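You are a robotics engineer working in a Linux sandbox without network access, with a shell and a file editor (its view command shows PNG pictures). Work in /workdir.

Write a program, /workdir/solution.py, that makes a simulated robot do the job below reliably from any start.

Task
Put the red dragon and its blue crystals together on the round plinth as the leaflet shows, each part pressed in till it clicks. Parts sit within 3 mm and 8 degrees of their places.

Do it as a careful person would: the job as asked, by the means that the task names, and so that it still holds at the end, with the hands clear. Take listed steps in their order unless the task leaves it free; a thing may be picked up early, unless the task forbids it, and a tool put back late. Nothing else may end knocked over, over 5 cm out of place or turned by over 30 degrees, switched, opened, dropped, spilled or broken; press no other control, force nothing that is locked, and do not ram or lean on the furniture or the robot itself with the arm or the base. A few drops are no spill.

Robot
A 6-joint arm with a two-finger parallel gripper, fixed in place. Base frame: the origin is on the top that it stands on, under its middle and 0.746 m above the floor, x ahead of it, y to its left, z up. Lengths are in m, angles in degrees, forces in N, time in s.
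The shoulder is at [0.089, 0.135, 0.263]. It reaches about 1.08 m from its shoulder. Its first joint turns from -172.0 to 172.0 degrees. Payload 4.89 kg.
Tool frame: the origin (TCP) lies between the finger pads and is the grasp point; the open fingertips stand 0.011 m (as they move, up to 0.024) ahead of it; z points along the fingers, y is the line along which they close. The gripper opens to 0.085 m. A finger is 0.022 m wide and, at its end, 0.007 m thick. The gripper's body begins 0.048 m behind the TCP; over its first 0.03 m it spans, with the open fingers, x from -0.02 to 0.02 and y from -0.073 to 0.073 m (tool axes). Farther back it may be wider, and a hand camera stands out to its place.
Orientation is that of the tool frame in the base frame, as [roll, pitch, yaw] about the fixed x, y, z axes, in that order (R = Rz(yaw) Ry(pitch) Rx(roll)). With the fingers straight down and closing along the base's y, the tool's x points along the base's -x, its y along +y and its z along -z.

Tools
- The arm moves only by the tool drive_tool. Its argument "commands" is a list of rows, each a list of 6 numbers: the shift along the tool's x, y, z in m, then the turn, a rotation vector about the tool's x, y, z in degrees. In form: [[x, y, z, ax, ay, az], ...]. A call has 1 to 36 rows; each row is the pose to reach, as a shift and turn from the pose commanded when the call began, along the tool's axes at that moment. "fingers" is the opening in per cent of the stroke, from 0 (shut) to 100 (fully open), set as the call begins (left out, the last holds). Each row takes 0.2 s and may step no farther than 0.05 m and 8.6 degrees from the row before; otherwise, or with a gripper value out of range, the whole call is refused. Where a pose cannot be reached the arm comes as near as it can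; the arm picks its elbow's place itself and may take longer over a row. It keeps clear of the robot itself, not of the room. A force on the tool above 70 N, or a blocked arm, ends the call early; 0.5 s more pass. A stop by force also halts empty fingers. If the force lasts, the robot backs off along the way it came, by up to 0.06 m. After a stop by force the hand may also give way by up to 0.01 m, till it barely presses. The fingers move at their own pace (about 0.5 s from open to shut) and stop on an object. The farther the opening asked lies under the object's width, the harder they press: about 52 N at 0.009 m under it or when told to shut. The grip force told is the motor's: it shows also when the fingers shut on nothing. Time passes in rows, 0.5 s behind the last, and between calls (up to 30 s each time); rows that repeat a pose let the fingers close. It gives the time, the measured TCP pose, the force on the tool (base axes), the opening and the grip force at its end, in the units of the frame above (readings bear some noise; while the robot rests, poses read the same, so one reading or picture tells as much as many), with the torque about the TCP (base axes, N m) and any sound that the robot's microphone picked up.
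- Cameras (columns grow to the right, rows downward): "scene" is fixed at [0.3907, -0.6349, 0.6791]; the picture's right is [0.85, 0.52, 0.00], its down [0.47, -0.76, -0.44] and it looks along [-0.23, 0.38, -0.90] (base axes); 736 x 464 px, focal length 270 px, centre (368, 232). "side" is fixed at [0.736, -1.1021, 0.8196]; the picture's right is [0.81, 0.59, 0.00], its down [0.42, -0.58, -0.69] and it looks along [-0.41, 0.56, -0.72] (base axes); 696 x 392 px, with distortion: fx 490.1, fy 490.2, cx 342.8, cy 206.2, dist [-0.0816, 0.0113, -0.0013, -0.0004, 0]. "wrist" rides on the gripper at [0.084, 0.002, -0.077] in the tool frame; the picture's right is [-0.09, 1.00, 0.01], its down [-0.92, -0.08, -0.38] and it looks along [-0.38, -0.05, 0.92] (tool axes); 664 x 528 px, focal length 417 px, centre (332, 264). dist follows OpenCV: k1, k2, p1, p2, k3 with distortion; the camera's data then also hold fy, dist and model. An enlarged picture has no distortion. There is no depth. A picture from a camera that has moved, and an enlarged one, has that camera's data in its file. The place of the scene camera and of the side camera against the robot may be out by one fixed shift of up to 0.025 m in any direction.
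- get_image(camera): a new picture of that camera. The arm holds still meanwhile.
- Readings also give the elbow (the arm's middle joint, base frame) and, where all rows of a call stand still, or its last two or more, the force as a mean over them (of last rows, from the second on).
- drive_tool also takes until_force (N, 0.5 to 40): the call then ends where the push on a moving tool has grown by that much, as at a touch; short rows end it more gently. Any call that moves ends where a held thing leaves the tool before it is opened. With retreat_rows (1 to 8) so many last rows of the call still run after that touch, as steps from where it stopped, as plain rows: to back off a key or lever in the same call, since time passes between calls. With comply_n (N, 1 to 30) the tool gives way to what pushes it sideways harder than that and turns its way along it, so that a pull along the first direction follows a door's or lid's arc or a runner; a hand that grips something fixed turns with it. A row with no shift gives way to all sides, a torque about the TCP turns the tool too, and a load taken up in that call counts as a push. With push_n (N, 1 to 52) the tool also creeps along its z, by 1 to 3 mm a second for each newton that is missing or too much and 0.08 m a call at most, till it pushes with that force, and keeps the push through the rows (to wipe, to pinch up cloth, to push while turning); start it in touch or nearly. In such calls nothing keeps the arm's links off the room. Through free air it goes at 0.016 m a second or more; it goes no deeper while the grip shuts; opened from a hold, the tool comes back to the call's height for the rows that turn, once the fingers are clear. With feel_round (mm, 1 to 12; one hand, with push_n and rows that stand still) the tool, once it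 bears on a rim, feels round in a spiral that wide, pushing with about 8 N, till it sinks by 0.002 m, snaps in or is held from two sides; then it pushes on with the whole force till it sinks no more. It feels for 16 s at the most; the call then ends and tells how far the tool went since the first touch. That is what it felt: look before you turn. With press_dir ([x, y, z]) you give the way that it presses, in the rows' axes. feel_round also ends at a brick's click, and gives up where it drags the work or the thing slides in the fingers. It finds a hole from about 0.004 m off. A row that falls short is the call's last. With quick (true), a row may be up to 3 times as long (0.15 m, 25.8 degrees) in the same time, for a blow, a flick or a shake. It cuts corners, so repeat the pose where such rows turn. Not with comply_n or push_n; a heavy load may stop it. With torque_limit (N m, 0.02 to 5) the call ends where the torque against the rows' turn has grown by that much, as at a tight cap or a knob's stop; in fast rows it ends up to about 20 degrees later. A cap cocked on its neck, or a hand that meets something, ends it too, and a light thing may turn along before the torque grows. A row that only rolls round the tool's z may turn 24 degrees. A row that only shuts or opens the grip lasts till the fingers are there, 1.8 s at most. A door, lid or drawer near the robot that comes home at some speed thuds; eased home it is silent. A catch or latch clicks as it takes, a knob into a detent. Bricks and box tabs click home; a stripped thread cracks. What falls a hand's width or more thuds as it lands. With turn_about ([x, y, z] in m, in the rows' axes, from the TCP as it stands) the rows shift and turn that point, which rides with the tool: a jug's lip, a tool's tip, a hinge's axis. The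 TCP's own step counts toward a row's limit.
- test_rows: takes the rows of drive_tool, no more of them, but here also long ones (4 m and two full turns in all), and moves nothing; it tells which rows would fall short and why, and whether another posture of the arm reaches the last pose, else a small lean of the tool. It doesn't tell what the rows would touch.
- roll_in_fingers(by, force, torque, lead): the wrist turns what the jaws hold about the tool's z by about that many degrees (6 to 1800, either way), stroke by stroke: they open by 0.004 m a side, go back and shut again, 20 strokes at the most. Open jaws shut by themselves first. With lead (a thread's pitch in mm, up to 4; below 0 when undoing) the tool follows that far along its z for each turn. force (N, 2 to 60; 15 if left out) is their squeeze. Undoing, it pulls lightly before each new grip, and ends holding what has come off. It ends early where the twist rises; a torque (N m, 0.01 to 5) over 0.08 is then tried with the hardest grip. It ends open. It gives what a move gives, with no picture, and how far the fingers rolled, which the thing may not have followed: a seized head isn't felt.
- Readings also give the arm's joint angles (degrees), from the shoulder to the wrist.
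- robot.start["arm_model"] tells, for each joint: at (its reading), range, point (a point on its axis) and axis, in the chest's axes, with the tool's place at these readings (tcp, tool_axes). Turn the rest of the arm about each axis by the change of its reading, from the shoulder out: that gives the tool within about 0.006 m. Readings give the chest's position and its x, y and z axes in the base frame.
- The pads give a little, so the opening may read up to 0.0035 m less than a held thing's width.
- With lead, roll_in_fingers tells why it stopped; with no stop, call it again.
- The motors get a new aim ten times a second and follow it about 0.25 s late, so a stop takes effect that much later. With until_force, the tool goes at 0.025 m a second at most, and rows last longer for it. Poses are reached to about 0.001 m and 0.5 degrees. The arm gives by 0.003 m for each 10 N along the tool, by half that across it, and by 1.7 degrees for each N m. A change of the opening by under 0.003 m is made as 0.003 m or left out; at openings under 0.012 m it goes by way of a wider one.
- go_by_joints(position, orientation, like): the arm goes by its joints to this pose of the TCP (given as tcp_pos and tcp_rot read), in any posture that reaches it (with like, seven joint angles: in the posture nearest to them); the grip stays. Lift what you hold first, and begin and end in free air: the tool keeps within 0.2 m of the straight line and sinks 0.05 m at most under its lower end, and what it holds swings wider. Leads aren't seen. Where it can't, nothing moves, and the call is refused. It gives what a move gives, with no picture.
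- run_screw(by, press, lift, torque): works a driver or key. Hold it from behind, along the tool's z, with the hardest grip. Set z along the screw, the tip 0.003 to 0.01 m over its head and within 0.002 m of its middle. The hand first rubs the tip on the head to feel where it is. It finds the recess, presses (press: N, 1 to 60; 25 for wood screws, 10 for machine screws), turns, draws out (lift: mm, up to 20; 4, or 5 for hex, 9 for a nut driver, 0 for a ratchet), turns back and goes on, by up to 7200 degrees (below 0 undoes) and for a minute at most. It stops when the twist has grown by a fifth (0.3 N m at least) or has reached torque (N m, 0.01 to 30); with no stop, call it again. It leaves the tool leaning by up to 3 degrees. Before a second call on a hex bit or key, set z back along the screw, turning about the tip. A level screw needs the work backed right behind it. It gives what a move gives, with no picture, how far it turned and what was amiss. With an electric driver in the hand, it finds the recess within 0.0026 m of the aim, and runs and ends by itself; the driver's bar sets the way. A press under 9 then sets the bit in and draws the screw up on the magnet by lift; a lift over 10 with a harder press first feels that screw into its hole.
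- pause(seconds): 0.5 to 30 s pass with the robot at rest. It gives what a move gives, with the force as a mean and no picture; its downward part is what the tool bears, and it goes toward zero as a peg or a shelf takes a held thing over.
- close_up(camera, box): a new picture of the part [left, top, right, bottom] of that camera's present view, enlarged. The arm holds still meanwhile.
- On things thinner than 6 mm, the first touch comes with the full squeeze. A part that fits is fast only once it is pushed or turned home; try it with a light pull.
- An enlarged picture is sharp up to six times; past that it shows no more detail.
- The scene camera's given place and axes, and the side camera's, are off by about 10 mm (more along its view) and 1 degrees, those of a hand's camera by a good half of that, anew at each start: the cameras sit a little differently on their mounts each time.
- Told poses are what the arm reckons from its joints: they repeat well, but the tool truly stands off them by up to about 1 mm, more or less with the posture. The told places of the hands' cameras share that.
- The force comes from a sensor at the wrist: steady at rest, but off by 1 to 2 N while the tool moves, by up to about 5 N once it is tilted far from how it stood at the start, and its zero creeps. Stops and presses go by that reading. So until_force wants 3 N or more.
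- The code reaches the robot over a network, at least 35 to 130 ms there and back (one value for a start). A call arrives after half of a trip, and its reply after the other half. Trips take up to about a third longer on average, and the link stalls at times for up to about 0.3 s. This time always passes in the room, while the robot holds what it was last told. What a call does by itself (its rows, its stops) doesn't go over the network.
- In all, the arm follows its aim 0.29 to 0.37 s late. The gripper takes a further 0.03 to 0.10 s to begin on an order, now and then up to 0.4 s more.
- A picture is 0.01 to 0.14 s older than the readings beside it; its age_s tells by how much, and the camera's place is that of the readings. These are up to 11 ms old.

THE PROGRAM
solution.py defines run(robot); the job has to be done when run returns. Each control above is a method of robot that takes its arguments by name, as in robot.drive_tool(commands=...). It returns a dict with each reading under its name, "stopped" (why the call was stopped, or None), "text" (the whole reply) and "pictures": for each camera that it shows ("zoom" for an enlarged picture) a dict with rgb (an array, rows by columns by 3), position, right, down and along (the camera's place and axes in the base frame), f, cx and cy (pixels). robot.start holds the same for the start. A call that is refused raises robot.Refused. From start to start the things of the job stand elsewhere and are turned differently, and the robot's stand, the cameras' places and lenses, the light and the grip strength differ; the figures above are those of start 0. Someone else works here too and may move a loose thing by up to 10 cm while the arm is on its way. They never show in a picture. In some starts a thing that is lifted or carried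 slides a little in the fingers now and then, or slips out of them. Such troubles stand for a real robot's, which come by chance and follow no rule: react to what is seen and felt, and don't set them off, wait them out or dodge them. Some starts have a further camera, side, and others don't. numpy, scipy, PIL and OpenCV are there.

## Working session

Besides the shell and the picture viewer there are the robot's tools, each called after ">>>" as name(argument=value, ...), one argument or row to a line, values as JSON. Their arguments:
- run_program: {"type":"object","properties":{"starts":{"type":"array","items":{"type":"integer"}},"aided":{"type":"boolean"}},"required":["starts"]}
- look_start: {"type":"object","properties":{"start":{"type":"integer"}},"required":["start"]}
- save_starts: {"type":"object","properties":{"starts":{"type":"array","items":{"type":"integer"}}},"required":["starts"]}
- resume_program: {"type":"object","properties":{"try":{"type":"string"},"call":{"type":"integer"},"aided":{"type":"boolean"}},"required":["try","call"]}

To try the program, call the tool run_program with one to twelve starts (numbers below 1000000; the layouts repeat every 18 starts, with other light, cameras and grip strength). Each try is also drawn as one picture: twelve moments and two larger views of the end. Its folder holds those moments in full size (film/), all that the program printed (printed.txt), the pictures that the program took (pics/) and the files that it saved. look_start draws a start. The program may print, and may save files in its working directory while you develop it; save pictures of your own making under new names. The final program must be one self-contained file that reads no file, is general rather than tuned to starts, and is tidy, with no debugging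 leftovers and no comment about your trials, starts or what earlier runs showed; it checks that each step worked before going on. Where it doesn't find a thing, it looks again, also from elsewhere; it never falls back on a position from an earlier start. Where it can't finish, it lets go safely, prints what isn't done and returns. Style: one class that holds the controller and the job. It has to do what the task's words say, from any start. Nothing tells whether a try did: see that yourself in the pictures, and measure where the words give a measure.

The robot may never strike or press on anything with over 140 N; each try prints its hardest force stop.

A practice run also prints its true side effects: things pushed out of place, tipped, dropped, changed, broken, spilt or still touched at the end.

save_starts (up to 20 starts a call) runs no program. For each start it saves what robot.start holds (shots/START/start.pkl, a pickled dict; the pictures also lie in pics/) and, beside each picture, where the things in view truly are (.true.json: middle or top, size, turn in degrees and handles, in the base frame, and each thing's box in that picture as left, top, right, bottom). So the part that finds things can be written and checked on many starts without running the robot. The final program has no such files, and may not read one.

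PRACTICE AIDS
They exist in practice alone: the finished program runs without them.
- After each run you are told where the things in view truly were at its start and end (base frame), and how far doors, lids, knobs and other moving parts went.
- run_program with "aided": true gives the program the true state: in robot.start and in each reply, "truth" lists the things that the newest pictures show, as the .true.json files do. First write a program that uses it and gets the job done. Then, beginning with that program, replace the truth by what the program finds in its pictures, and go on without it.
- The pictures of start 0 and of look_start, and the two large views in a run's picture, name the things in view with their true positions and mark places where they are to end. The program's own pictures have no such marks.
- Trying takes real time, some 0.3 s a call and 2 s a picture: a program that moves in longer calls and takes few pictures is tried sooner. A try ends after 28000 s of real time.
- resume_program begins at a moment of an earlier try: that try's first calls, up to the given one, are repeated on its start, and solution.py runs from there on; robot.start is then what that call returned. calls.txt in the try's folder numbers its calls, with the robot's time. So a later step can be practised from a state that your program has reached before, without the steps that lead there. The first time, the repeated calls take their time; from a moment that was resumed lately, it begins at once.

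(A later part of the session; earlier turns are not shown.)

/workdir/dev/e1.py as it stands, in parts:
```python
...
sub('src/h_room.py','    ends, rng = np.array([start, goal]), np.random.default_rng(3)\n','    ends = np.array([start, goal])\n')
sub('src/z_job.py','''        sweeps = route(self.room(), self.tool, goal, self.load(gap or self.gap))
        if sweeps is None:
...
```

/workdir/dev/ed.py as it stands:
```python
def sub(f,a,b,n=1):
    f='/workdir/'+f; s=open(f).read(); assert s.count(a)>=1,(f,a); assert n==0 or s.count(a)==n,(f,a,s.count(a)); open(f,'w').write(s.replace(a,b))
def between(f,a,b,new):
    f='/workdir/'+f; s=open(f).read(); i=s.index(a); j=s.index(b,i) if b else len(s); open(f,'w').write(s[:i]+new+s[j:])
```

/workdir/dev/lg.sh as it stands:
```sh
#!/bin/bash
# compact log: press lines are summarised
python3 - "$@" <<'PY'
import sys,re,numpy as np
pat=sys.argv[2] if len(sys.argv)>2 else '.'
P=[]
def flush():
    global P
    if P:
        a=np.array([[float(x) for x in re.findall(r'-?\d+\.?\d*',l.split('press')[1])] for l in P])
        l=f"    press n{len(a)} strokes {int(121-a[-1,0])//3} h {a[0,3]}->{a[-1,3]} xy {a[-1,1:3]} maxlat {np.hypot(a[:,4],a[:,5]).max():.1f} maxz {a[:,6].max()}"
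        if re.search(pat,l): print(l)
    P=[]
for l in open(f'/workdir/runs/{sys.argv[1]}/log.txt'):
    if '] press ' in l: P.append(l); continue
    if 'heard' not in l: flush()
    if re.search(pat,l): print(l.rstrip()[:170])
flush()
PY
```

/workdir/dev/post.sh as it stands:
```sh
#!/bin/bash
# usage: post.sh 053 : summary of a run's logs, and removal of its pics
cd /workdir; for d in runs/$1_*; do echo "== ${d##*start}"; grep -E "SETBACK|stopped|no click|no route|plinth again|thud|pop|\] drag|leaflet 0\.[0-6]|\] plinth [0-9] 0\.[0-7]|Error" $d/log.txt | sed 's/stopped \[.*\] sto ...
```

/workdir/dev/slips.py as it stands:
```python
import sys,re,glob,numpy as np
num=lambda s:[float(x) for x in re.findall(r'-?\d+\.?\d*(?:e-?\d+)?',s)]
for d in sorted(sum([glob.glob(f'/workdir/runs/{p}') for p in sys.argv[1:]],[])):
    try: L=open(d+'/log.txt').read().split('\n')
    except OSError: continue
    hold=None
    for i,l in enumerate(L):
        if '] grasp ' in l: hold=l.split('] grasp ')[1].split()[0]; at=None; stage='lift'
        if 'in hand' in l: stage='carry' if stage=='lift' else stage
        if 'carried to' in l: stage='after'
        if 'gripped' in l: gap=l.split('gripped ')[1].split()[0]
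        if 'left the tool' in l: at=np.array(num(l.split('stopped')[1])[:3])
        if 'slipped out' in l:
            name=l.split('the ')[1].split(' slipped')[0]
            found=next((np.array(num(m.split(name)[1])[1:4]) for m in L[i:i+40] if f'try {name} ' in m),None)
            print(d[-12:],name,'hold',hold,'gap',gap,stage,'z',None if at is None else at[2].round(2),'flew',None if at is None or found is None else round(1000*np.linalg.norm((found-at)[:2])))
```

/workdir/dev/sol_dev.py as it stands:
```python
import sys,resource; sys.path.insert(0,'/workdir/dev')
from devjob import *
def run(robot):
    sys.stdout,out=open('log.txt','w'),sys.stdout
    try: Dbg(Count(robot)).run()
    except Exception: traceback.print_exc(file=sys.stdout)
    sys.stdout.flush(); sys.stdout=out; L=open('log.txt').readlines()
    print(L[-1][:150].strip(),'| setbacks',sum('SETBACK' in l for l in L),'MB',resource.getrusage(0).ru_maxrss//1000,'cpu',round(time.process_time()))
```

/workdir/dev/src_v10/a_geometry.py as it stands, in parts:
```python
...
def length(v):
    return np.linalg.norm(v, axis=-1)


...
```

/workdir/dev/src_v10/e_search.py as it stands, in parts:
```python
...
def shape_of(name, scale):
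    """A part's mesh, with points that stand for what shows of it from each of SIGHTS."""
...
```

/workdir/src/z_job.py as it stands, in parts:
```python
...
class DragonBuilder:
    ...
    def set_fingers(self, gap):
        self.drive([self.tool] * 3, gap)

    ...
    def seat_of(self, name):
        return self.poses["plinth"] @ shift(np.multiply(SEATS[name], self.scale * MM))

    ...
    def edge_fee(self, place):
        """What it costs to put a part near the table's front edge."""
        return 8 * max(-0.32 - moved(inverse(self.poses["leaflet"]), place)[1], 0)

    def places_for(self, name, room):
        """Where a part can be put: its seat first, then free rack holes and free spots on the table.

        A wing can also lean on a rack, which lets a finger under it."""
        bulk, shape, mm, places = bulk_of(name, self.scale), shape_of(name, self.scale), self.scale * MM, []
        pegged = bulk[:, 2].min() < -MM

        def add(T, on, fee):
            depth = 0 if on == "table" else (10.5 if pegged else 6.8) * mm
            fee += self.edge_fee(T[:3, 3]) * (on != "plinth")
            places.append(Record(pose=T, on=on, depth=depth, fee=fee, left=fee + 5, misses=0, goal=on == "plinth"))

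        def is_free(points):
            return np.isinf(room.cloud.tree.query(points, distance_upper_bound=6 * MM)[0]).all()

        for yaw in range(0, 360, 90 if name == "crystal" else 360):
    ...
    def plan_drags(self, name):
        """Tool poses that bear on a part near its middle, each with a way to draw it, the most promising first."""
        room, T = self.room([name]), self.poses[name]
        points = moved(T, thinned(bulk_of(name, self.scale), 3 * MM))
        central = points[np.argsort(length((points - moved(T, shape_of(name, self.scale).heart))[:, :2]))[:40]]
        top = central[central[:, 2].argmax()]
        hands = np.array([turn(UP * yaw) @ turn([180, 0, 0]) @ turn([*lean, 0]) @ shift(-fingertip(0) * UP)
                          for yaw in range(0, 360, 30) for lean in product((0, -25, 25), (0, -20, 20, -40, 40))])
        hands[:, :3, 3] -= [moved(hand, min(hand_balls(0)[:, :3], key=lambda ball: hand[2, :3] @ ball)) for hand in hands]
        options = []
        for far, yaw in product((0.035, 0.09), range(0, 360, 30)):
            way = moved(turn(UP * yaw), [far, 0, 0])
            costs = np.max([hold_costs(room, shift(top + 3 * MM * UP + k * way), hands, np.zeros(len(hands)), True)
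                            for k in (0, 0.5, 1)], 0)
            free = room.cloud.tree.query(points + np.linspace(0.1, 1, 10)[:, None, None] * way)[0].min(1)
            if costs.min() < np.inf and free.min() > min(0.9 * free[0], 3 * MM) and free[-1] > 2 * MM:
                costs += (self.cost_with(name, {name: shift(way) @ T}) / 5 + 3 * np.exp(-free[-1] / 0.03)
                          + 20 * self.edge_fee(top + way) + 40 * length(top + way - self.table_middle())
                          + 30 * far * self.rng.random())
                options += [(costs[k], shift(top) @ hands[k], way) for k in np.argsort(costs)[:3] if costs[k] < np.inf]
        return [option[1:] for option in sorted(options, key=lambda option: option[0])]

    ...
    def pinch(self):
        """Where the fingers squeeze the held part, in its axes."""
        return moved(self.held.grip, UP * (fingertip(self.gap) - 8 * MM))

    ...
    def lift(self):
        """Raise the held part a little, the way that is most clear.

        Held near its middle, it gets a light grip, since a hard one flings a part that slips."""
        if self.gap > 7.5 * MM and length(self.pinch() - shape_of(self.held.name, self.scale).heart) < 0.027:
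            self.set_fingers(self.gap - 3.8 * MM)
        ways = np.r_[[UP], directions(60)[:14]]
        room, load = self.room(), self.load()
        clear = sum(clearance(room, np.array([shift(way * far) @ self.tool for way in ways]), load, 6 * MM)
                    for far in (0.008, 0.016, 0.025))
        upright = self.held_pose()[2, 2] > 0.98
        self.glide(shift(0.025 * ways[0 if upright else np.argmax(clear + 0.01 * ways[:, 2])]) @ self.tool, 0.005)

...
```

```bash
cd /workdir && python3 - <<'EOF'
import sys; sys.path.insert(0,'dev')
from ed import *
f='src/z_job.py'
between(f,'''        Held near its middle, it gets a light grip''','''        ways = np.r_[[UP]''','''        The grip is no harder than the part's leverage asks for, since a hard one flings a part that slips."""
        lever = length(self.pinch() - shape_of(self.held.name, self.scale).heart)
        eased = self.gap - max(2.5 * MM, lever * (0.16 if self.held.name == "body" else 0.045))
        if eased > 3.5 * MM:
            self.set_fingers(eased)
''')
sub(f,'return 8 * max(-0.32','return 16 * max(-0.32')
sub(f,'+ 20 * self.edge_fee(top + way)','+ 10 * self.edge_fee(top + way)')
sub(f,'''        pegged = bulk[:, 2].min() < -MM
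''','''        pegged = bulk[:, 2].min() < -MM
        ends = np.array([self.poses.get(name, self.tool), self.seat_of(name)])[:, :2, 3]
''')
sub(f,'''            fee += self.edge_fee(T[:3, 3]) * (on != "plinth")
''','''            detour = length(ends - T[:2, 3]).sum() - length(ends[1] - ends[0])
            fee += (self.edge_fee(T[:3, 3]) + 4 * detour) * (on != "plinth")
''')
EOF
sed -n '/def lift/,/def carry/p' src/z_job.py; grep -n "Record(cloud\|room.laden\|laden" src/*.py; cp dev/sol_dev.py solution.py; rm -rf runs/05[789]_* runs/06[0-3]_* runs/056_*/pics
```

```text
    def lift(self):
        """Raise the held part a little, the way that is most clear.

        The grip is no harder than the part's leverage asks for, since a hard one flings a part that slips."""
        lever = length(self.pinch() - shape_of(self.held.name, self.scale).heart)
        eased = self.gap - max(2.5 * MM, lever * (0.16 if self.held.name == "body" else 0.045))
        if eased > 3.5 * MM:
            self.set_fingers(eased)
        ways = np.r_[[UP], directions(60)[:14]]
        room, load = self.room(), self.load()
        clear = sum(clearance(room, np.array([shift(way * far) @ self.tool for way in ways]), load, 6 * MM)
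                    for far in (0.008, 0.016, 0.025))
        upright = self.held_pose()[2, 2] > 0.98
        self.glide(shift(0.025 * ways[0 if upright else np.argmax(clear + 0.01 * ways[:, 2])]) @ self.tool, 0.005)

    def carry(self, places):
src/h_room.py:171:    costs *= 1 + room.laden * 6 * (stops[:, None, 2, 3] + stops[:, 2, 3]) ** 2
src/h_room.py:190:            return lowered(room, sweeps, passable, rng) if room.laden else sweeps
src/z_job.py:77:        room = Record(cloud=cloud_around(things), table=self.table - MM, floor=0.3, wall=shift([0, 9, 0]), edge=-9,
src/z_job.py:78:                      laden=bool(self.held))
```

>>> run_program(
  starts=[336,338,324,328,313,345,346,347,348,349,350,354],
  aided=true,
)

```text
start 336: the program ran to its end; ended at 1379 s after 944 calls; force stops 0; side effects: none; picture: runs/064_start336/film.png
truly, at the start (base frame, m): dragon plinth middle [0.299, -0.49, 0.012], turned -100.0 degrees; crystal cluster middle [0.383, -0.18, 0.008], turned 17.0 degrees; dragon body middle [0.391, -0.836, 0.024], turned -5.0 degrees; dragon tail middle [0.419, -0.7, 0.011], turned 163.0 degrees; dragon wing middle [0.216, -0.765, 0.067], turned 93.0 degrees; dragon wing middle [0.187, -0.281, 0.067], turned 93.0 degrees; dragon neck middle [0.417, -0.222, 0.008], turned -37.0 degrees; dragon head middle [0.421, -0.383, 0.008], turned -131.0 degrees; leaflet middle [-0.001, -0.513, 0.126], turned 108.0 degrees
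truly, at the end (base frame, m): dragon plinth middle [0.299, -0.489, 0.012], turned -100.0 degrees; crystal cluster middle [0.242, -0.517, 0.043], turned -10.0 degrees; dragon body middle [0.308, -0.491, 0.056], turned -100.0 degrees; dragon tail middle [0.368, -0.519, 0.111], turned -103.0 degrees; dragon wing middle [0.323, -0.427, 0.136], turned -104.0 degrees; dragon wing middle [0.297, -0.556, 0.136], turned -99.0 degrees; dragon neck middle [0.274, -0.485, 0.111], turned -100.0 degrees; dragon head middle [0.255, -0.482, 0.154], turned -100.0 degrees; leaflet middle [-0.001, -0.513, 0.126], turned 108.0 degrees
The dragon and its crystals are in their places. | setbacks 1 MB 403 cpu 218

start 338: the program ran to its end; ended at 1740 s after 1096 calls; force stops 0; side effects: none; picture: runs/064_start338/film.png
truly, at the start (base frame, m): dragon plinth middle [0.207, -0.551, 0.01], turned 103.0 degrees; crystal cluster middle [0.216, -0.229, 0.006], turned 83.0 degrees; dragon body middle [0.243, -0.883, 0.021], turned -17.0 degrees; dragon tail middle [0.407, -0.798, 0.017], turned -143.0 degrees; dragon wing middle [0.153, -0.808, 0.062], turned 94.0 degrees; dragon wing middle [0.116, -0.329, 0.062], turned 94.0 degrees; dragon neck middle [0.076, -0.541, 0.006], turned -95.0 degrees; dragon head middle [0.356, -0.609, 0.006], turned 123.0 degrees
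truly, at the end (base frame, m): dragon plinth middle [0.207, -0.551, 0.01], turned 103.0 degrees; crystal cluster middle [0.246, -0.506, 0.039], turned -168.0 degrees; dragon body middle [0.198, -0.553, 0.051], turned 103.0 degrees; dragon tail middle [0.136, -0.551, 0.103], turned 102.0 degrees; dragon wing middle [0.21, -0.614, 0.126], turned 100.0 degrees; dragon wing middle [0.185, -0.492, 0.127], turned 104.0 degrees; dragon neck middle [0.076, -0.541, 0.006], turned -95.0 degrees; dragon head middle [0.356, -0.609, 0.006], turned 123.0 degrees; leaflet middle [-0.105, -0.509, 0.126], turned 99.0 degrees
Stopped: the fingers didn't get hold of the left wing. Not mounted: left wing, neck, head. | setbacks 10 MB 406 cpu 337

start 324: the program ran to its end; ended at 894 s after 613 calls; force stops 0; side effects: none; picture: runs/064_start324/film.png
truly, at the start (base frame, m): dragon plinth middle [0.149, -0.537, 0.008], turned 158.0 degrees; crystal cluster middle [0.377, -0.507, 0.005], turned 117.0 degrees; dragon body middle [0.361, -0.82, 0.02], turned 142.0 degrees; dragon tail middle [0.431, -0.669, 0.016], turned 95.0 degrees; dragon wing middle [0.171, -0.807, 0.064], turned 90.0 degrees; dragon wing middle [0.171, -0.321, 0.064], turned 90.0 degrees; dragon neck middle [0.313, -0.276, 0.004], turned -128.0 degrees; dragon head middle [0.459, -0.502, 0.004], turned 18.0 degrees
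truly, at the end (base frame, m): dragon plinth middle [0.149, -0.536, 0.008], turned 158.0 degrees; crystal cluster middle [0.133, -0.474, 0.04], turned -22.0 degrees; dragon body middle [0.146, -0.544, 0.052], turned 158.0 degrees; dragon tail middle [0.106, -0.597, 0.108], turned 155.0 degrees; dragon wing middle [0.206, -0.57, 0.132], turned 157.0 degrees; dragon wing middle [0.084, -0.52, 0.132], turned 159.0 degrees; dragon neck middle [0.159, -0.512, 0.108], turned 157.0 degrees; dragon head middle [0.166, -0.495, 0.151], turned 158.0 degrees; leaflet middle [-0.076, -0.509, 0.122], turned 89.0 degrees
The dragon and its crystals are in their places. | setbacks 1 MB 407 cpu 158

start 328: the program ran to its end; ended at 1202 s after 708 calls; force stops 0; side effects: none; picture: runs/064_start328/film.png
truly, at the start (base frame, m): dragon plinth middle [0.051, -0.566, 0.01], turned -15.0 degrees; crystal cluster middle [0.002, -0.25, 0.007], turned 114.0 degrees; dragon body middle [0.28, -0.731, 0.021], turned -9.0 degrees; dragon tail middle [0.277, -0.516, 0.017], turned -99.0 degrees; dragon wing middle [0.045, -0.827, 0.062], turned 88.0 degrees; dragon wing middle [0.061, -0.349, 0.062], turned 88.0 degrees; dragon neck middle [0.185, -0.319, 0.006], turned 11.0 degrees; dragon head middle [0.228, -0.196, 0.006], turned 161.0 degrees
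truly, at the end (base frame, m): dragon plinth middle [0.05, -0.568, 0.01], turned -15.0 degrees; crystal cluster middle [0.072, -0.623, 0.039], turned -105.0 degrees; dragon body middle [0.052, -0.56, 0.051], turned -15.0 degrees; dragon tail middle [0.082, -0.506, 0.102], turned -16.0 degrees; dragon wing middle [-0.006, -0.544, 0.125], turned -16.0 degrees; dragon wing middle [-0.028, -0.409, -0.001], turned 118.0 degrees; dragon neck middle [0.185, -0.319, 0.006], turned 11.0 degrees; dragon head middle [0.228, -0.196, 0.006], turned 161.0 degrees; leaflet middle [-0.209, -0.563, 0.135], turned 90.0 degrees
Stopped: a part didn't click home. Not mounted: left wing, neck, head. | setbacks 2 MB 410 cpu 190

start 313: the program ran to its end; ended at 1004 s after 679 calls; force stops 0; side effects: none; picture: runs/064_start313/film.png
truly, at the start (base frame, m): dragon plinth middle [0.437, -0.423, 0.005], turned -61.0 degrees; crystal cluster middle [0.516, -0.704, 0.001], turned 57.0 degrees; dragon body middle [0.35, -0.136, 0.015], turned -176.0 degrees; dragon tail middle [0.157, -0.35, 0.001], turned -26.0 degrees; dragon wing middle [0.284, -0.207, 0.055], turned -50.0 degrees; dragon wing middle [0.587, -0.573, 0.055], turned -50.0 degrees; dragon neck middle [0.646, -0.549, 0.001], turned 68.0 degrees; dragon head middle [0.554, -0.802, 0.001], turned -132.0 degrees; leaflet middle [0.652, -0.286, 0.116], turned -60.0 degrees
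truly, at the end (base frame, m): dragon plinth middle [0.437, -0.422, 0.005], turned -61.0 degrees; crystal cluster middle [0.412, -0.474, 0.033], turned -151.0 degrees; dragon body middle [0.444, -0.418, 0.045], turned -61.0 degrees; dragon tail middle [0.502, -0.403, 0.095], turned -64.0 degrees; dragon wing middle [0.416, -0.365, 0.117], turned -63.0 degrees; dragon wing middle [0.47, -0.472, 0.117], turned -64.0 degrees; dragon neck middle [0.416, -0.433, 0.095], turned -61.0 degrees; dragon head middle [0.401, -0.441, 0.134], turned -62.0 degrees; leaflet middle [0.657, -0.283, 0.116], turned -59.0 degrees
The dragon and its crystals are in their places. | setbacks 0 MB 407 cpu 138

start 345: the program ran to its end; ended at 1069 s after 720 calls; force stops 0; side effects: none; picture: runs/064_start345/film.png
truly, at the start (base frame, m): dragon plinth middle [0.553, 0.218, 0.006], turned 179.0 degrees; crystal cluster middle [0.299, 0.109, 0.002], turned 96.0 degrees; dragon body middle [0.975, 0.329, 0.017], turned -89.0 degrees; dragon tail middle [0.864, 0.075, 0.005], turned 41.0 degrees; dragon wing middle [0.801, 0.149, 0.057], turned 176.0 degrees; dragon wing middle [0.326, 0.179, 0.057], turned 176.0 degrees; dragon neck middle [0.522, 0.393, 0.002], turned 72.0 degrees; dragon head middle [0.329, 0.268, 0.002], turned -116.0 degrees; leaflet middle [0.612, -0.118, 0.13], turned 173.0 degrees
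truly, at the end (base frame, m): dragon plinth middle [0.551, 0.218, 0.006], turned 178.0 degrees; crystal cluster middle [0.518, 0.265, 0.035], turned -2.0 degrees; dragon body middle [0.551, 0.209, 0.046], turned 178.0 degrees; dragon tail middle [0.534, 0.151, 0.097], turned 177.0 degrees; dragon wing middle [0.611, 0.206, 0.119], turned 175.0 degrees; dragon wing middle [0.491, 0.21, 0.119], turned -179.0 degrees; dragon neck middle [0.552, 0.241, 0.097], turned 178.0 degrees; dragon head middle [0.552, 0.258, 0.136], turned 178.0 degrees
The dragon and its crystals are in their places. | setbacks 0 MB 418 cpu 172

start 346: the program ran to its end; ended at 1035 s after 721 calls; force stops 0; side effects: none; picture: runs/064_start346/film.png
truly, at the start (base frame, m): dragon plinth middle [0.051, -0.566, 0.01], turned -15.0 degrees; crystal cluster middle [0.001, -0.25, 0.007], turned 114.0 degrees; dragon body middle [0.28, -0.731, 0.021], turned -9.0 degrees; dragon tail middle [0.277, -0.516, 0.017], turned -99.0 degrees; dragon wing middle [0.045, -0.827, 0.062], turned 88.0 degrees; dragon wing middle [0.06, -0.349, 0.062], turned 88.0 degrees; dragon neck middle [0.185, -0.319, 0.006], turned 11.0 degrees; dragon head middle [0.228, -0.196, 0.006], turned 161.0 degrees; leaflet middle [-0.209, -0.563, 0.135], turned 90.0 degrees
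truly, at the end (base frame, m): dragon plinth middle [0.05, -0.568, 0.01], turned -15.0 degrees; crystal cluster middle [0.072, -0.623, 0.039], turned -105.0 degrees; dragon body middle [0.052, -0.56, 0.051], turned -15.0 degrees; dragon tail middle [0.083, -0.506, 0.102], turned -16.0 degrees; dragon wing middle [-0.006, -0.543, 0.125], turned -17.0 degrees; dragon wing middle [0.112, -0.575, 0.125], turned -13.0 degrees; dragon neck middle [0.044, -0.591, 0.102], turned -15.0 degrees; dragon head middle [0.04, -0.608, 0.142], turned -15.0 degrees; leaflet middle [-0.209, -0.563, 0.135], turned 90.0 degrees
The dragon and its crystals are in their places. | setbacks 0 MB 418 cpu 114

start 347: the program ran to its end; ended at 973 s after 687 calls; force stops 0; side effects: none; picture: runs/064_start347/film.png
truly, at the start (base frame, m): dragon plinth middle [0.197, -0.56, 0.009], turned 63.0 degrees; crystal cluster middle [0.285, -0.328, 0.006], turned -108.0 degrees; dragon body middle [0.259, -0.839, 0.02], turned 70.0 degrees; dragon tail middle [0.383, -0.713, 0.016], turned 8.0 degrees; dragon wing middle [0.167, -0.795, 0.06], turned 89.0 degrees; dragon wing middle [0.179, -0.319, 0.06], turned 89.0 degrees; dragon neck middle [0.432, -0.497, 0.006], turned -114.0 degrees; dragon head middle [0.438, -0.308, 0.005], turned 42.0 degrees; leaflet middle [-0.099, -0.598, 0.139], turned 95.0 degrees
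truly, at the end (base frame, m): dragon plinth middle [0.197, -0.56, 0.009], turned 63.0 degrees; crystal cluster middle [0.254, -0.55, 0.038], turned -26.0 degrees; dragon body middle [0.19, -0.556, 0.049], turned 64.0 degrees; dragon tail middle [0.145, -0.517, 0.099], turned 61.0 degrees; dragon wing middle [0.163, -0.609, 0.122], turned 62.0 degrees; dragon wing middle [0.216, -0.502, 0.122], turned 65.0 degrees; dragon neck middle [0.219, -0.57, 0.099], turned 63.0 degrees; dragon head middle [0.234, -0.578, 0.138], turned 64.0 degrees; leaflet middle [-0.099, -0.598, 0.139], turned 95.0 degrees
The dragon and its crystals are in their places. | setbacks 0 MB 394 cpu 155

start 348: the program ran to its end; ended at 868 s after 606 calls; force stops 0; side effects: none; picture: runs/064_start348/film.png
truly, at the start (base frame, m): dragon plinth middle [0.552, 0.163, 0.013], turned 155.0 degrees; crystal cluster middle [0.402, 0.325, 0.009], turned 96.0 degrees; dragon body middle [0.786, -0.041, 0.026], turned 94.0 degrees; dragon tail middle [0.804, 0.194, 0.021], turned 128.0 degrees; dragon wing middle [0.828, 0.049, 0.071], turned 177.0 degrees; dragon wing middle [0.339, 0.077, 0.071], turned 177.0 degrees; dragon neck middle [0.345, 0.27, 0.009], turned -117.0 degrees; dragon head middle [0.434, -0.003, 0.009], turned 28.0 degrees
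truly, at the end (base frame, m): dragon plinth middle [0.552, 0.163, 0.013], turned 155.0 degrees; crystal cluster middle [0.539, 0.227, 0.046], turned 65.0 degrees; dragon body middle [0.548, 0.154, 0.059], turned 155.0 degrees; dragon tail middle [0.504, 0.101, 0.116], turned 152.0 degrees; dragon wing middle [0.609, 0.124, 0.142], turned 153.0 degrees; dragon wing middle [0.486, 0.182, 0.142], turned 157.0 degrees; dragon neck middle [0.563, 0.187, 0.116], turned 155.0 degrees; dragon head middle [0.571, 0.205, 0.161], turned 155.0 degrees
The dragon and its crystals are in their places. | setbacks 0 MB 405 cpu 164

start 349: the program ran to its end; ended at 1071 s after 679 calls; force stops 0; side effects: none; picture: runs/064_start349/film.png
truly, at the start (base frame, m): dragon plinth middle [0.437, -0.423, 0.005], turned -61.0 degrees; crystal cluster middle [0.516, -0.704, 0.001], turned 57.0 degrees; dragon body middle [0.35, -0.136, 0.015], turned -176.0 degrees; dragon tail middle [0.157, -0.35, 0.001], turned -26.0 degrees; dragon wing middle [0.284, -0.207, 0.055], turned -50.0 degrees; dragon wing middle [0.587, -0.573, 0.055], turned -50.0 degrees; dragon neck middle [0.646, -0.549, 0.001], turned 68.0 degrees; dragon head middle [0.554, -0.802, 0.001], turned -132.0 degrees; leaflet middle [0.652, -0.286, 0.116], turned -60.0 degrees
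truly, at the end (base frame, m): dragon plinth middle [0.437, -0.421, 0.005], turned -61.0 degrees; crystal cluster middle [0.412, -0.473, 0.033], turned -151.0 degrees; dragon body middle [0.444, -0.417, 0.045], turned -61.0 degrees; dragon tail middle [0.502, -0.403, 0.095], turned -64.0 degrees; dragon wing middle [0.416, -0.364, 0.117], turned -64.0 degrees; dragon wing middle [0.473, -0.469, 0.117], turned -59.0 degrees; dragon neck middle [0.416, -0.432, 0.095], turned -62.0 degrees; dragon head middle [0.401, -0.441, 0.134], turned -61.0 degrees; leaflet middle [0.652, -0.286, 0.116], turned -60.0 degrees
The dragon and its crystals are in their places. | setbacks 0 MB 434 cpu 192

start 350: the program ran to its end; ended at 1129 s after 759 calls; force stops 0; side effects: none; picture: runs/064_start350/film.png
truly, at the start (base frame, m): dragon plinth middle [0.05, -0.568, 0.006], turned 0.0 degrees; crystal cluster middle [0.087, -0.407, 0.002], turned -106.0 degrees; dragon body middle [0.312, -0.941, 0.018], turned 151.0 degrees; dragon tail middle [0.291, -0.608, 0.014], turned 30.0 degrees; dragon wing middle [0.086, -0.786, 0.063], turned 92.0 degrees; dragon wing middle [0.068, -0.298, 0.063], turned 92.0 degrees; dragon neck middle [0.28, -0.269, 0.002], turned -105.0 degrees; dragon head middle [0.014, -0.404, 0.002], turned 56.0 degrees; leaflet middle [-0.19, -0.567, 0.129], turned 97.0 degrees
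truly, at the end (base frame, m): dragon plinth middle [0.05, -0.568, 0.006], turned 0.0 degrees; crystal cluster middle [0.088, -0.62, 0.038], turned 0.0 degrees; dragon body middle [0.05, -0.559, 0.051], turned 0.0 degrees; dragon tail middle [0.067, -0.493, 0.108], turned -2.0 degrees; dragon wing middle [-0.017, -0.557, 0.133], turned -2.0 degrees; dragon wing middle [0.117, -0.558, 0.133], turned 1.0 degrees; dragon neck middle [0.05, -0.594, 0.108], turned 0.0 degrees; dragon head middle [0.05, -0.614, 0.151], turned 0.0 degrees; leaflet middle [-0.19, -0.567, 0.129], turned 97.0 degrees
The dragon and its crystals are in their places. | setbacks 1 MB 393 cpu 139

start 354: the program ran to its end; ended at 1119 s after 800 calls; force stops 0; side effects: none; picture: runs/064_start354/film.png
truly, at the start (base frame, m): dragon plinth middle [0.297, -0.49, 0.012], turned -100.0 degrees; crystal cluster middle [0.38, -0.18, 0.008], turned 17.0 degrees; dragon body middle [0.389, -0.837, 0.024], turned -5.0 degrees; dragon tail middle [0.416, -0.7, 0.011], turned 163.0 degrees; dragon wing middle [0.214, -0.766, 0.067], turned 93.0 degrees; dragon wing middle [0.185, -0.281, 0.067], turned 93.0 degrees; dragon neck middle [0.414, -0.223, 0.008], turned -37.0 degrees; dragon head middle [0.418, -0.383, 0.008], turned -131.0 degrees
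truly, at the end (base frame, m): dragon plinth middle [0.297, -0.49, 0.012], turned -100.0 degrees; crystal cluster middle [0.24, -0.518, 0.043], turned -10.0 degrees; dragon body middle [0.306, -0.491, 0.056], turned -100.0 degrees; dragon tail middle [0.365, -0.52, 0.111], turned -104.0 degrees; dragon wing middle [0.32, -0.427, 0.136], turned -104.0 degrees; dragon wing middle [0.295, -0.556, 0.136], turned -99.0 degrees; dragon neck middle [0.271, -0.485, 0.111], turned -101.0 degrees; dragon head middle [0.253, -0.482, 0.154], turned -100.0 degrees; leaflet middle [-0.004, -0.513, 0.126], turned 108.0 degrees
The dragon and its crystals are in their places. | setbacks 1 MB 400 cpu 190
```

```bash
cd /workdir && dev/post.sh 064; python3 dev/slips.py '064*'
```

```text
== 313
== 324
[327s p51] stopped in row 5: the held thing left the tool
[332s p51] SETBACK the body slipped out of the fingers
== 328
[181s p34] stopped in row 5: the held thing left the tool
[182s p34] SETBACK the left wing slipped out of the fingers
[214s p38] SETBACK the fingers didn't get hold of the crystal
[678s p93] drag [0.03 0.017 0. ] touch 1.13 [ 1.7 -1.3 1.3] tilt 32.0
[683s p93] dragged [29.348 16.326 1.029] [-0.7 -2.1 7.1]
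[708s p99] plinth again 0.62 [ 0.05 -0.568 -0.005]
[734s p101] drag [-0.035 0. 0. ] touch 2.5 [ 2.1 -0.9 1.8] tilt 40.0
[739s p101] dragged [-34.616 -0.337 2.605] [ 3.3 -1.3 4.1]
[768s p104] drag [-0.035 0. 0. ] touch 3.13 [ 2.2 -0.7 1.1] tilt 40.0
[772s p104] dragged [-34.321 0.016 3.229] [ 3.4 -0.9 4.6]
[801s p107] drag [0.035 0. 0. ] touch 3.29 [ 1.9 -0.7 1.8] tilt 40.0
[806s p107] dragged [34.831 -0.636 3.092] [-0.1 -0.4 4.3]
[839s p110] drag [0.035 0. 0. ] touch 3.63 [ 2. -1.1 2.4] tilt 40.0
[843s p110] dragged [34.416 0.492 3.234] [-0.5 -0.8 5.1]
== 336
[530s p71] SETBACK the fingers didn't get hold of the tail
[1010s p112] plinth again 0.59 [ 0.299 -0.489 -0.002]
== 338
[177s p36] stopped in row 10: the held thing left the tool
[181s p36] SETBACK the crystal slipped out of the fingers
[793s p107] SETBACK the left wing slipped out of the fingers
[793s p107] stopped in row 1: the held thing left the tool
[797s p107] SETBACK the hand met something on its way
[957s p133] SETBACK the left wing wasn't found
[1193s p168] stopped in row 6: the held thing left the tool
[1195s p168] SETBACK the left wing slipped out of the fingers
[1238s p175] stopped in row 5: the held thing left the tool
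[1239s p175] SETBACK the left wing slipped out of the fingers
[1287s p183] stopped in row 2: the held thing left the tool
[1288s p183] SETBACK the left wing slipped out of the fingers
[1342s p191] stopped in row 3: the held thing left the tool
[1342s p191] heard: thud [-1.7, -2.5, -2.4]
== 345
== 346
[21s p2] stopped [0.048, -0.5666, 0.3602] [179.7, 18.4, -150.2] [0.3, 0.1, 0.0] [-0.02, 0.05, 0.03] out of reach, approached as far as the arm can: ro
== 347
== 348
== 349
== 350
[355s p52] SETBACK the body isn't where it was
== 354
[480s p69] SETBACK the fingers didn't get hold of the tail
4.1G	runs
064_start324 body hold 0 gap 42.9 carry z 0.12 flew 21
064_start328 left wing hold 0 gap 12.5 lift z 0.09 flew None
064_start338 crystal hold 3 gap 19.6 carry z 0.05 flew 83
064_start338 left wing hold 0 gap 12.9 lift z None flew None
064_start338 left wing hold 8 gap 13.2 lift z 0.06 flew 32
064_start338 left wing hold 8 gap 13.2 lift z 0.05 flew 33
064_start338 left wing hold 8 gap 11.2 carry z 0.09 flew 50
064_start338 left wing hold 7 gap 10.9 after z 0.08 flew 180
064_start338 left wing hold 2 gap 15.7 carry z 0.16 flew 152
```

```bash
cd /workdir && for s in 313 324 345 346 347 348 349 350; do rm -rf runs/064_start$s/views; done; dev/lg.sh 064_start338 | sed -n '/checkpoint left wing/,$p' | grep -v "plinth check\|pregrasp" | cut -c1-130 | head -190
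```

```text
[770s p103] === checkpoint left wing call 528
[780s p106] locate left wing 0.82 [0. 0.071] up [-0.04 -0.01 1. ]
[780s p106] plan left wing 0.41 ['plinth'] () False
[786s p106] grasp 0 z [ 0.26 0. -0.97] tilt 13.0
[790s p107] gripped 12.9 12.21 [-1.4 -0.8 0.5]
[793s p107] SETBACK the left wing slipped out of the fingers
[793s p107] stopped [0.3124, -0.7401, 0.1167] [179.3, -14.1, 1.7] [-1.8, 1.5, 0.4] [-0.17, -0.25, -0.07] stopped in row 1: the hel
[797s p107] SETBACK the hand met something on its way
[799s p107] TRUE dragon wing [ 0.367 -0.739 0.062] -> [ 0.374 -0.771 0.009] 31.0 101
[809s p111] try left wing 0.35 [ 0.343 -0.792 0.016] 56 0.04 0.03
[830s p115] try left wing 0.4 [ 0.341 -0.791 0.017] 92 0.04 0.03
[852s p119] try left wing 0.45 [ 0.34 -0.791 0.016] 102 0.04 0.03
[879s p123] try left wing 0.42 [ 0.34 -0.79 0.018] 80 0.04 0.03
[906s p127] try left wing 0.37 [ 0.34 -0.79 0.017] 91 0.04 0.03
[938s p131] try left wing 0.38 [ 0.34 -0.792 0.016] 41 0.04 0.03
[957s p133] SETBACK the left wing wasn't found
[976s p137] try left wing 0.36 [ 0.336 -0.788 0.016] 49 0.04 0.03
[997s p141] try left wing 0.4 [ 0.337 -0.788 0.015] 67 0.04 0.03
[1012s p143] try left wing 0.37 [ 0.34 -0.79 0.015] 74 0.04 0.03
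[1035s p147] try left wing 0.4 [ 0.336 -0.788 0.015] 63 0.04 0.03
[1058s p151] try left wing 0.44 [ 0.335 -0.789 0.017] 48 0.04 0.03
[1084s p155] try left wing 0.37 [ 0.332 -0.785 0.017] 39 0.03 0.03
[1113s p159] try left wing 0.78 [ 0.341 -0.792 0.014] 31 0.04 0.03
[1126s p161] locate left wing 0.76 [0. 0.246] up [-0.27 0.94 -0.19]
[1126s p161] plan left wing 27.98 ['table', 'left rack', 'plinth'] () False
[1136s p161] grasp 8 z [ 0.85 -0.46 0.26] tilt 45.0
[1140s p162] gripped 11.5 12.21 [-3.6 0.9 4. ]
[1143s p163] in hand 0.82 [ 0.5 -0.3 -0.5] [-1.5 -0.3 -1.6] gap 11.5
[1156s p163] carried to table 24.43 up [-0.15 0.91 0.39] tilt 65.0
[1158s p164] in hand 0.87 [ 0.5 0.7 -1. ] [ 1. -0.5 1.9] gap 11.5
    press n6 strokes 0 h 0.1->0.3 xy [0.9 1.5] maxlat 4.1 maxz 1.6
[1173s p164] TRUE dragon wing [ 0.21 -0.614 0.126] -> [ 0.257 -0.401 0.015] -179.0 67
[1180s p167] locate left wing 0.81 [0.002 0.84 ] up [-0.16 0.91 0.39]
[1180s p167] plan left wing 13.87 ['left rack', 'plinth'] () False
[1187s p167] grasp 8 z [ 0.58 -0.41 -0.7 ] tilt 42.0
[1191s p168] gripped 13.2 12.21 [-1.3 -4.9 3.3]
[1193s p168] stopped [0.3105, -0.4032, 0.0559] [-137.8, 5.4, 130.4] [-2.3, -2.6, -1.4] [0.17, -0.2, -0.1] stopped in row 6: the he
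[1195s p168] SETBACK the left wing slipped out of the fingers
[1200s p168] TRUE dragon wing [ 0.257 -0.401 0.015] -> [ 0.25 -0.408 0.014] -178.0 69
[1210s p172] try left wing 0.75 [ 0.279 -0.405 0.021] 86 0.05 0.06
[1221s p174] locate left wing 0.73 [0.001 0.092] up [-0.16 0.92 0.36]
[1221s p174] plan left wing 19.28 ['left rack', 'plinth'] () False
[1232s p174] grasp 8 z [ 0.58 -0.41 -0.7 ] tilt 44.0
[1236s p175] gripped 13.2 12.21 [-2.4 -4.7 3.3]
[1238s p175] stopped [0.3045, -0.4075, 0.0537] [-136.3, 6.9, 131.7] [-2.6, -2.1, -1.3] [0.14, -0.25, -0.04] stopped in row 5: the 
[1239s p175] SETBACK the left wing slipped out of the fingers
[1244s p175] TRUE dragon wing [ 0.21 -0.614 0.126] -> [ 0.244 -0.419 0.012] -175.0 74
[1254s p179] try left wing 0.75 [ 0.273 -0.416 0.019] 98 0.05 0.06
[1263s p181] locate left wing 0.74 [0.001 0.195] up [-0.14 0.95 0.28]
[1263s p181] plan left wing 19.25 ['left rack', 'plinth'] () False
[1275s p181] grasp 8 z [ 0.58 -0.41 -0.7 ] tilt 48.0
[1279s p182] gripped 11.2 12.21 [ 3. -5.5 0.6]
[1283s p183] in hand 0.76 [-0.6 0.8 0. ] [2.2 0.7 5.5] gap 11.2
[1287s p183] stopped [0.2364, -0.3951, 0.0855] [158.3, 29.1, -40.2] [-1.7, -1.7, -1.9] [0.23, -0.09, -0.2] stopped in row 2: the h
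[1288s p183] SETBACK the left wing slipped out of the fingers
[1293s p183] TRUE dragon wing [ 0.244 -0.419 0.012] -> [ 0.167 -0.43 0.007] -156.0 71
[1307s p187] try left wing 0.77 [ 0.189 -0.411 0.015] 103 0.05 0.04
[1318s p189] locate left wing 0.76 [0.001 0.398] up [-0.28 0.9 0.33]
[1318s p189] plan left wing 19.8 ['left rack', 'plinth'] () False
[1324s p189] grasp 7 z [ 0.6 -0.76 -0.26] tilt 21.0
[1328s p190] gripped 10.9 12.21 [-0.3 -1.2 2.8]
[1332s p191] in hand 0.82 [-0. 1. -0.3] [1.5 0.7 2.3] gap 10.9
[1342s p191] carried to left rack 12.05 up [0. 0. 1.] tilt 76.0
[1342s p191] stopped [0.2987, -0.3856, 0.0815] [148.7, -74.1, 162.5] [-1.7, -2.5, -2.4] [0.34, 0.11, -0.37] stopped in row 3: the 
[1342s p191] heard: thud [-1.7, -2.5, -2.4]
[1343s p191] SETBACK the left wing slipped out of the fingers
[1346s p191] TRUE dragon wing [ 0.21 -0.614 0.126] -> [ 0.16 -0.327 0.014] -52.0 83
[1357s p195] try left wing 0.78 [ 0.138 -0.304 0.013] 124 0.04 0.03
[1366s p197] locate left wing 0.78 [0.001 0.191] up [0.03 0.99 0.13]
[1366s p197] plan left wing inf False () False
[1366s p197] plan left wing inf False ['neck'] False
[1366s p197] plan left wing inf False ['head'] False
[1366s p197] plan left wing inf False ['neck', 'head'] False
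[1366s p197] plan left wing inf False () False
[1366s p197] plan left wing inf False () False
[1366s p197] plan left wing inf False () False
[1366s p197] plan left wing inf False () False
[1366s p197] plan left wing inf False () False
[1366s p197] plan left wing inf False () False
[1366s p197] plan left wing inf False () False
[1366s p197] plan left wing inf False () False
[1384s p197] drag [0.03 0.017 0. ] touch 0.78 [-1.4 0.5 -0.9] tilt 25.0
[1389s p197] dragged [29.973 17.175 -1.415] [-3.5 -0.3 5. ]
[1393s p197] TRUE dragon wing [ 0.16 -0.327 0.014] -> [ 0.19 -0.306 0.012] -53.0 94
[1401s p200] locate left wing 0.74 [ 0.005 13.465] up [ 0.17 0.98 -0.06]
[1401s p200] plan left wing inf False () False
[1401s p200] plan left wing inf False ['neck'] False
[1401s p200] plan left wing inf False ['head'] False
[1401s p200] plan left wing inf False ['neck', 'head'] False
[1401s p200] plan left wing inf False () False
[1401s p200] plan left wing inf False () False
[1401s p200] plan left wing inf False () False
[1401s p200] plan left wing inf False () False
[1401s p200] plan left wing inf False () False
[1401s p200] plan left wing inf False () False
[1401s p200] plan left wing inf False () False
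[1401s p200] plan left wing inf False () False
[1401s p200] plan left wing inf False () False
[1418s p200] drag [-0.035 0. 0. ] touch 0.42 [-1.3 -0.4 -1.2] tilt 25.0
[1423s p200] dragged [-33.477 -0.564 -3.875] [1.7 0.6 6.7]
[1427s p200] TRUE dragon wing [ 0.21 -0.614 0.126] -> [ 0.165 -0.3 0.009] -49.0 93
[1433s p203] locate left wing 0.73 [0.008 5.579] up [ 0.1 0.99 -0.05]
[1433s p203] plan left wing inf False () False
[1433s p203] plan left wing inf False ['neck'] False
[1433s p203] plan left wing inf False ['head'] False
[1433s p203] plan left wing inf False ['neck', 'head'] False
[1433s p203] plan left wing inf False () False
[1433s p203] plan left wing inf False () False
[1433s p203] plan left wing inf False () False
[1433s p203] plan left wing inf False () False
[1433s p203] plan left wing inf False () False
[1433s p203] plan left wing inf False () False
[1451s p203] drag [-0.035 0. 0. ] touch 0.28 [-0.7 -0.3 -1. ] tilt 32.0
[1455s p203] dragged [-34.091 0.07 -9.52 ] [ 1.9 -0.8 4.8]
[1460s p203] TRUE dragon wing [ 0.165 -0.3 0.009] -> [ 0.146 -0.299 -0.001] -48.0 90
[1466s p206] locate left wing 0.77 [ 0.013 15.35 ] up [-0.16 0.99 0. ]
[1466s p206] plan left wing inf False () False
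[1466s p206] plan left wing inf False ['neck'] False
[1466s p206] plan left wing inf False ['head'] False
[1466s p206] plan left wing inf False ['neck', 'head'] False
[1466s p206] plan left wing inf False () False
[1466s p206] plan left wing inf False () False
[1466s p206] plan left wing 39.49 ['table', 'left rack', 'plinth'] () False
[1466s p206] plan left wing inf False () False
[1483s p206] drag [0.078 0.045 0. ] touch 1.07 [-0.2 -0.1 3.2] tilt 32.0
[1487s p206] dragged [78.03 44.562 0.869] [-3.2 -2. 4.8]
[1492s p206] TRUE dragon wing [ 0.21 -0.614 0.126] -> [ 0.223 -0.255 -0.001] -52.0 90
[1498s p209] locate left wing 0.76 [0.004 4.315] up [-0.16 0.99 0. ]
[1498s p209] plan left wing 39.21 ['table', 'left rack', 'plinth'] () False
[1506s p209] grasp 2 z [ 0. -0.97 -0.26] tilt 17.0
[1510s p210] gripped 15.7 15.02 [-3. 0.4 -1.3]
[1514s p211] in hand 0.88 [-1.2 -0.1 -0.2] [-0.3 1. 0.2] gap 15.7
[1514s p211] stopped [0.2129, -0.3185, 0.1562] [166.2, -9.4, 145.2] [-1.8, 1.1, -1.3] [-0.06, -0.26, -0.07] stopped in row 11: the
[1514s p211] heard: thud [-1.8, 1.1, -1.3]
[1518s p211] SETBACK the left wing slipped out of the fingers
[1523s p211] TRUE dragon wing [ 0.223 -0.255 -0.001] -> [ 0.07 -0.241 0.047] -140.0 143
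[1537s p215] try left wing 0.81 [ 0.091 -0.227 0.058] 153 0.05 0.11
[1548s p217] locate left wing 0.78 [0.001 0.582] up [-0.52 -0.28 -0.81]
[1548s p217] plan left wing 31.04 ['table', 'left rack', 'plinth'] () False
[1554s p217] grasp 2 z [-0. 0.97 0.26] tilt 61.0
[1557s p218] SETBACK the fingers didn't get hold of the left wing
[1571s p221] locate left wing 0.74 [0.002 1.769] up [-0.52 -0.28 -0.81]
[1571s p221] plan left wing 33.19 ['table', 'left rack', 'plinth'] () False
[1582s p221] grasp 2 z [ 0. 0.97 -0.26] tilt 87.0
[1582s p221] TRUE dragon wing [ 0.21 -0.614 0.126] -> [ 0.065 -0.242 0.047] -135.0 143
[1586s p222] gripped 15.7 15.02 [-2.3 -2.8 -3.3]
[1590s p223] in hand 0.87 [-0.3 0.6 -0.7] [0.7 1.4 1.2] gap 15.7
[1606s p223] carried to table 21.47 up [ 0.07 -0.93 0.35] tilt 8.0
[1608s p224] in hand 0.87 [-0. 0.2 -0.1] [-3.2 -1.7 1. ] gap 15.7
    press n5 strokes 0 h -0.6->-0.5 xy [-0.1  0.3] maxlat 3.5 maxz 1.2
[1623s p224] TRUE dragon wing [ 0.065 -0.242 0.047] -> [ 0.201 -0.334 0.017] -180.0 70
[1631s p227] locate left wing 0.78 [0.003 4.419] up [ 0.02 -0.94 0.34]
[1631s p227] plan left wing 13.29 ['left rack', 'plinth'] () False
[1643s p227] grasp 12 z [ 0.39 0.6 -0.7 ] tilt 37.0
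[1647s p228] gripped 13.2 12.21 [-0.2 5. 6.8]
[1647s p228] stopped [0.2521, -0.3286, 0.0336] [142.1, 9.8, -125.8] [-2.0, 0.5, -2.3] [0.16, -0.07, -0.09] out of reach, approache
[1652s p229] in hand 0.76 [-2. -2. -0.3] [-4. 4.4 1.5] gap 11.5
[1660s p229] carried to left rack 9.08 up [0. 0. 1.] tilt 51.0
[1662s p230] in hand 0.75 [-0.4 0.3 -0.5] [-0.1 1.1 -1.1] gap 11.5
[1662s p230] aim 1.0 [-0.1 -0.3 -0.1] 0.12
    press n25 strokes 12 h 15.0->14.0 xy [-1.5  3.8] maxlat 5.2 maxz 9.5
[1697s p231] in hand 0.82 [-0.9 -2. -0.9] [-4.4 2.2 -3.2] gap 11.2
[1704s p231] carried to plinth 12.54 up [0. 0. 1.] tilt 57.0
[1706s p232] in hand 0.82 [-0.2 0.5 -0.6] [-0. 0.1 -0.1] gap 11.2
[1706s p232] aim 0.67 [-0.2 -0.9 0.1] 0.17
    press n22 strokes 9 h 10.9->2.4 xy [-0.4 -1.5] maxlat 4.6 maxz 9.7
[1734s p233] in hand 0.85 [-0.5 0.1 -0.5] [-0.6 1.4 -0.8] gap 11.2
[1734s p233] in hole [-0.6 -1.5 1.9] [-0.3 1.3 -0.6]
Stopped: the fingers didn't get hold of the left wing. Not mounted: left wing, neck, head.
```

```bash
cd /workdir && dev/lg.sh 064_start328 | sed -n '/checkpoint crystal/,/checkpoint body/p;/checkpoint left wing/,$p' | grep -v "plinth check\|pregrasp\|inf False \[" | cut -c1-130 | head -90
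```

```text
[145s p30] === checkpoint crystal call 96
[161s p33] locate crystal 0.96 [0. 0.218] up [ 1. -0. 0.01]
[161s p33] plan crystal inf False () False
[161s p33] plan crystal 14.04 ['table', 'plinth'] ['left wing'] False
[161s p33] plan left wing 5.8 ['left rack'] () True
[175s p33] grasp 0 z [ 0.71 0. -0.71] tilt 43.0
[179s p34] gripped 12.5 12.0 [ 1.7 -0.2 4.1]
[181s p34] stopped [0.0601, -0.3986, 0.088] [178.4, -43.0, 87.7] [-0.9, 0.4, 3.0] [-0.27, -0.05, -0.17] stopped in row 5: the held
[182s p34] SETBACK the left wing slipped out of the fingers
[188s p34] TRUE dragon wing [ 0.061 -0.349 0.062] -> [ 0.078 -0.328 0.01 ] 123.0 102
[195s p37] locate crystal 0.97 [0. 0.136] up [ 1. -0. 0.01]
[195s p37] plan crystal 14.01 ['table', 'plinth'] () False
[210s p37] grasp 3 z [-0.5 0. -0.87] tilt 60.0
[214s p38] SETBACK the fingers didn't get hold of the crystal
[217s p38] TRUE dragon wing [ 0.045 -0.827 0.062] -> [ 0.076 -0.314 0.007] 123.0 99
[223s p41] locate crystal 0.97 [0. 0.092] up [ 1. -0. 0.01]
[223s p41] plan crystal 17.4 ['table', 'plinth'] () False
[236s p41] grasp 3 z [-0.5 0. -0.87] tilt 59.0
[240s p42] gripped 19.5 19.38 [ 1.8 -0.8 3.9]
[243s p43] in hand 0.88 [ 0.1 -0.2 -0.6] [-0.3 0.1 0.6] gap 19.5
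[256s p43] carried to table 8.81 up [0. 0. 1.] tilt 30.0
[258s p44] in hand 0.82 [-0.1 0.5 -0. ] [ 0.4 -0.4 -0.5] gap 19.5
    press n6 strokes 0 h -0.3->-0.3 xy [ 0.5 -0.5] maxlat 1.4 maxz 4.9
[274s p44] TRUE crystal cluster [ 0.002 -0.25 0.007] -> [-0.028 -0.706 0.02 ] 0.0 0
[274s p44] TRUE dragon wing [ 0.076 -0.314 0.007] -> [ 0.076 -0.311 -0.001] 121.0 90
[283s p47] locate crystal 0.97 [0.001 0.396] up [0. 0. 1.]
[283s p47] plan crystal 3.94 ['plinth'] () False
[292s p47] grasp 1 z [ 0. 0. -1.] tilt 0.0
[297s p48] gripped 19.5 19.38 [ 0.7 -0.3 0.4]
[300s p49] in hand 0.96 [ 0.3 0.1 -0.2] [-0.2 -0.1 0.4] gap 19.5
[309s p49] carried to plinth 0.91 up [0. 0. 1.] tilt 0.0
[310s p50] in hand 0.95 [0.1 0. 0.1] [ 0.1 0.1 -0. ] gap 19.5
[310s p50] aim 0.79 [-0. -0.2 -0. ] -0.06
[322s p50] heard: snap [3.2, 2.7, 25.5]
    press n9 strokes 0 h 1.2->-0.2 xy [ 0.  -0.3] maxlat 4.2 maxz 25.5
[334s p50] TRUE crystal cluster [-0.028 -0.706 0.02 ] -> [ 0.072 -0.621 0.039] -105.0 0
[338s p52] locate crystal 0.97 [0.001 0.112] up [-0. -0. 1.]
[338s p52] plinth after 0.73 [0.2 0.1 0.1]
[338s p52] SEATED crystal 1 [-0.1 -0.2 0.3] [ -0. 0.2 -89.8]
[338s p52] === checkpoint body call 223
[637s p87] === checkpoint left wing call 434
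[655s p91] try left wing 0.8 [ 0.091 -0.333 0.006] 175 0.05 0.03
[665s p93] locate left wing 0.8 [0.001 0.17 ] up [-0.16 0.99 0.01]
[665s p93] plan left wing inf False () False
[665s p93] plan left wing inf False () False
[665s p93] plan left wing inf False () False
[665s p93] plan left wing inf False () False
[665s p93] plan left wing inf False () False
[665s p93] plan left wing inf False () False
[678s p93] drag [0.03 0.017 0. ] touch 1.13 [ 1.7 -1.3 1.3] tilt 32.0
[683s p93] dragged [29.348 16.326 1.029] [-0.7 -2.1 7.1]
[688s p93] TRUE dragon wing [ 0.076 -0.311 -0.001] -> [ 0.105 -0.294 -0.001] 121.0 90
[708s p99] plinth again 0.62 [ 0.05 -0.568 -0.005]
[721s p101] locate left wing 0.8 [0.001 0.051] up [-0.16 0.99 0.01]
[721s p101] plan left wing inf False () False
[721s p101] plan left wing inf False () False
[721s p101] plan left wing inf False () False
[721s p101] plan left wing inf False () False
[721s p101] plan left wing inf False () False
[721s p101] plan left wing inf False () False
[734s p101] drag [-0.035 0. 0. ] touch 2.5 [ 2.1 -0.9 1.8] tilt 40.0
[739s p101] dragged [-34.616 -0.337 2.605] [ 3.3 -1.3 4.1]
[743s p101] TRUE dragon wing [-0.006 -0.544 0.125] -> [ 0.071 -0.294 -0.001] 121.0 90
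[752s p104] locate left wing 0.78 [0.001 0.222] up [-0.17 0.99 0.01]
[752s p104] plan left wing inf False () False
[752s p104] plan left wing inf False () False
[752s p104] plan left wing inf False () False
[752s p104] plan left wing inf False () False
[752s p104] plan left wing inf False () False
[752s p104] plan left wing inf False () False
[752s p104] plan left wing inf False () False
[752s p104] plan left wing inf False () False
[752s p104] plan left wing inf False () False
[768s p104] drag [-0.035 0. 0. ] touch 3.13 [ 2.2 -0.7 1.1] tilt 40.0
[772s p104] dragged [-34.321 0.016 3.229] [ 3.4 -0.9 4.6]
[777s p104] TRUE dragon wing [ 0.071 -0.294 -0.001] -> [ 0.036 -0.293 -0.001] 121.0 90
[785s p107] locate left wing 0.77 [0.001 0.519] up [-0.17 0.98 0. ]
[785s p107] plan left wing inf False () False
[785s p107] plan left wing inf False () False
[785s p107] plan left wing inf False () False
[785s p107] plan left wing inf False () False
[785s p107] plan left wing inf False () False
[785s p107] plan left wing inf False () False
[785s p107] plan left wing inf False () False
[785s p107] plan left wing inf False () False
[785s p107] plan left wing inf False () False
[785s p107] plan left wing inf False () False
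[785s p107] plan left wing inf False () False
[801s p107] drag [0.035 0. 0. ] touch 3.29 [ 1.9 -0.7 1.8] tilt 40.0
[806s p107] dragged [34.831 -0.636 3.092] [-0.1 -0.4 4.3]
```

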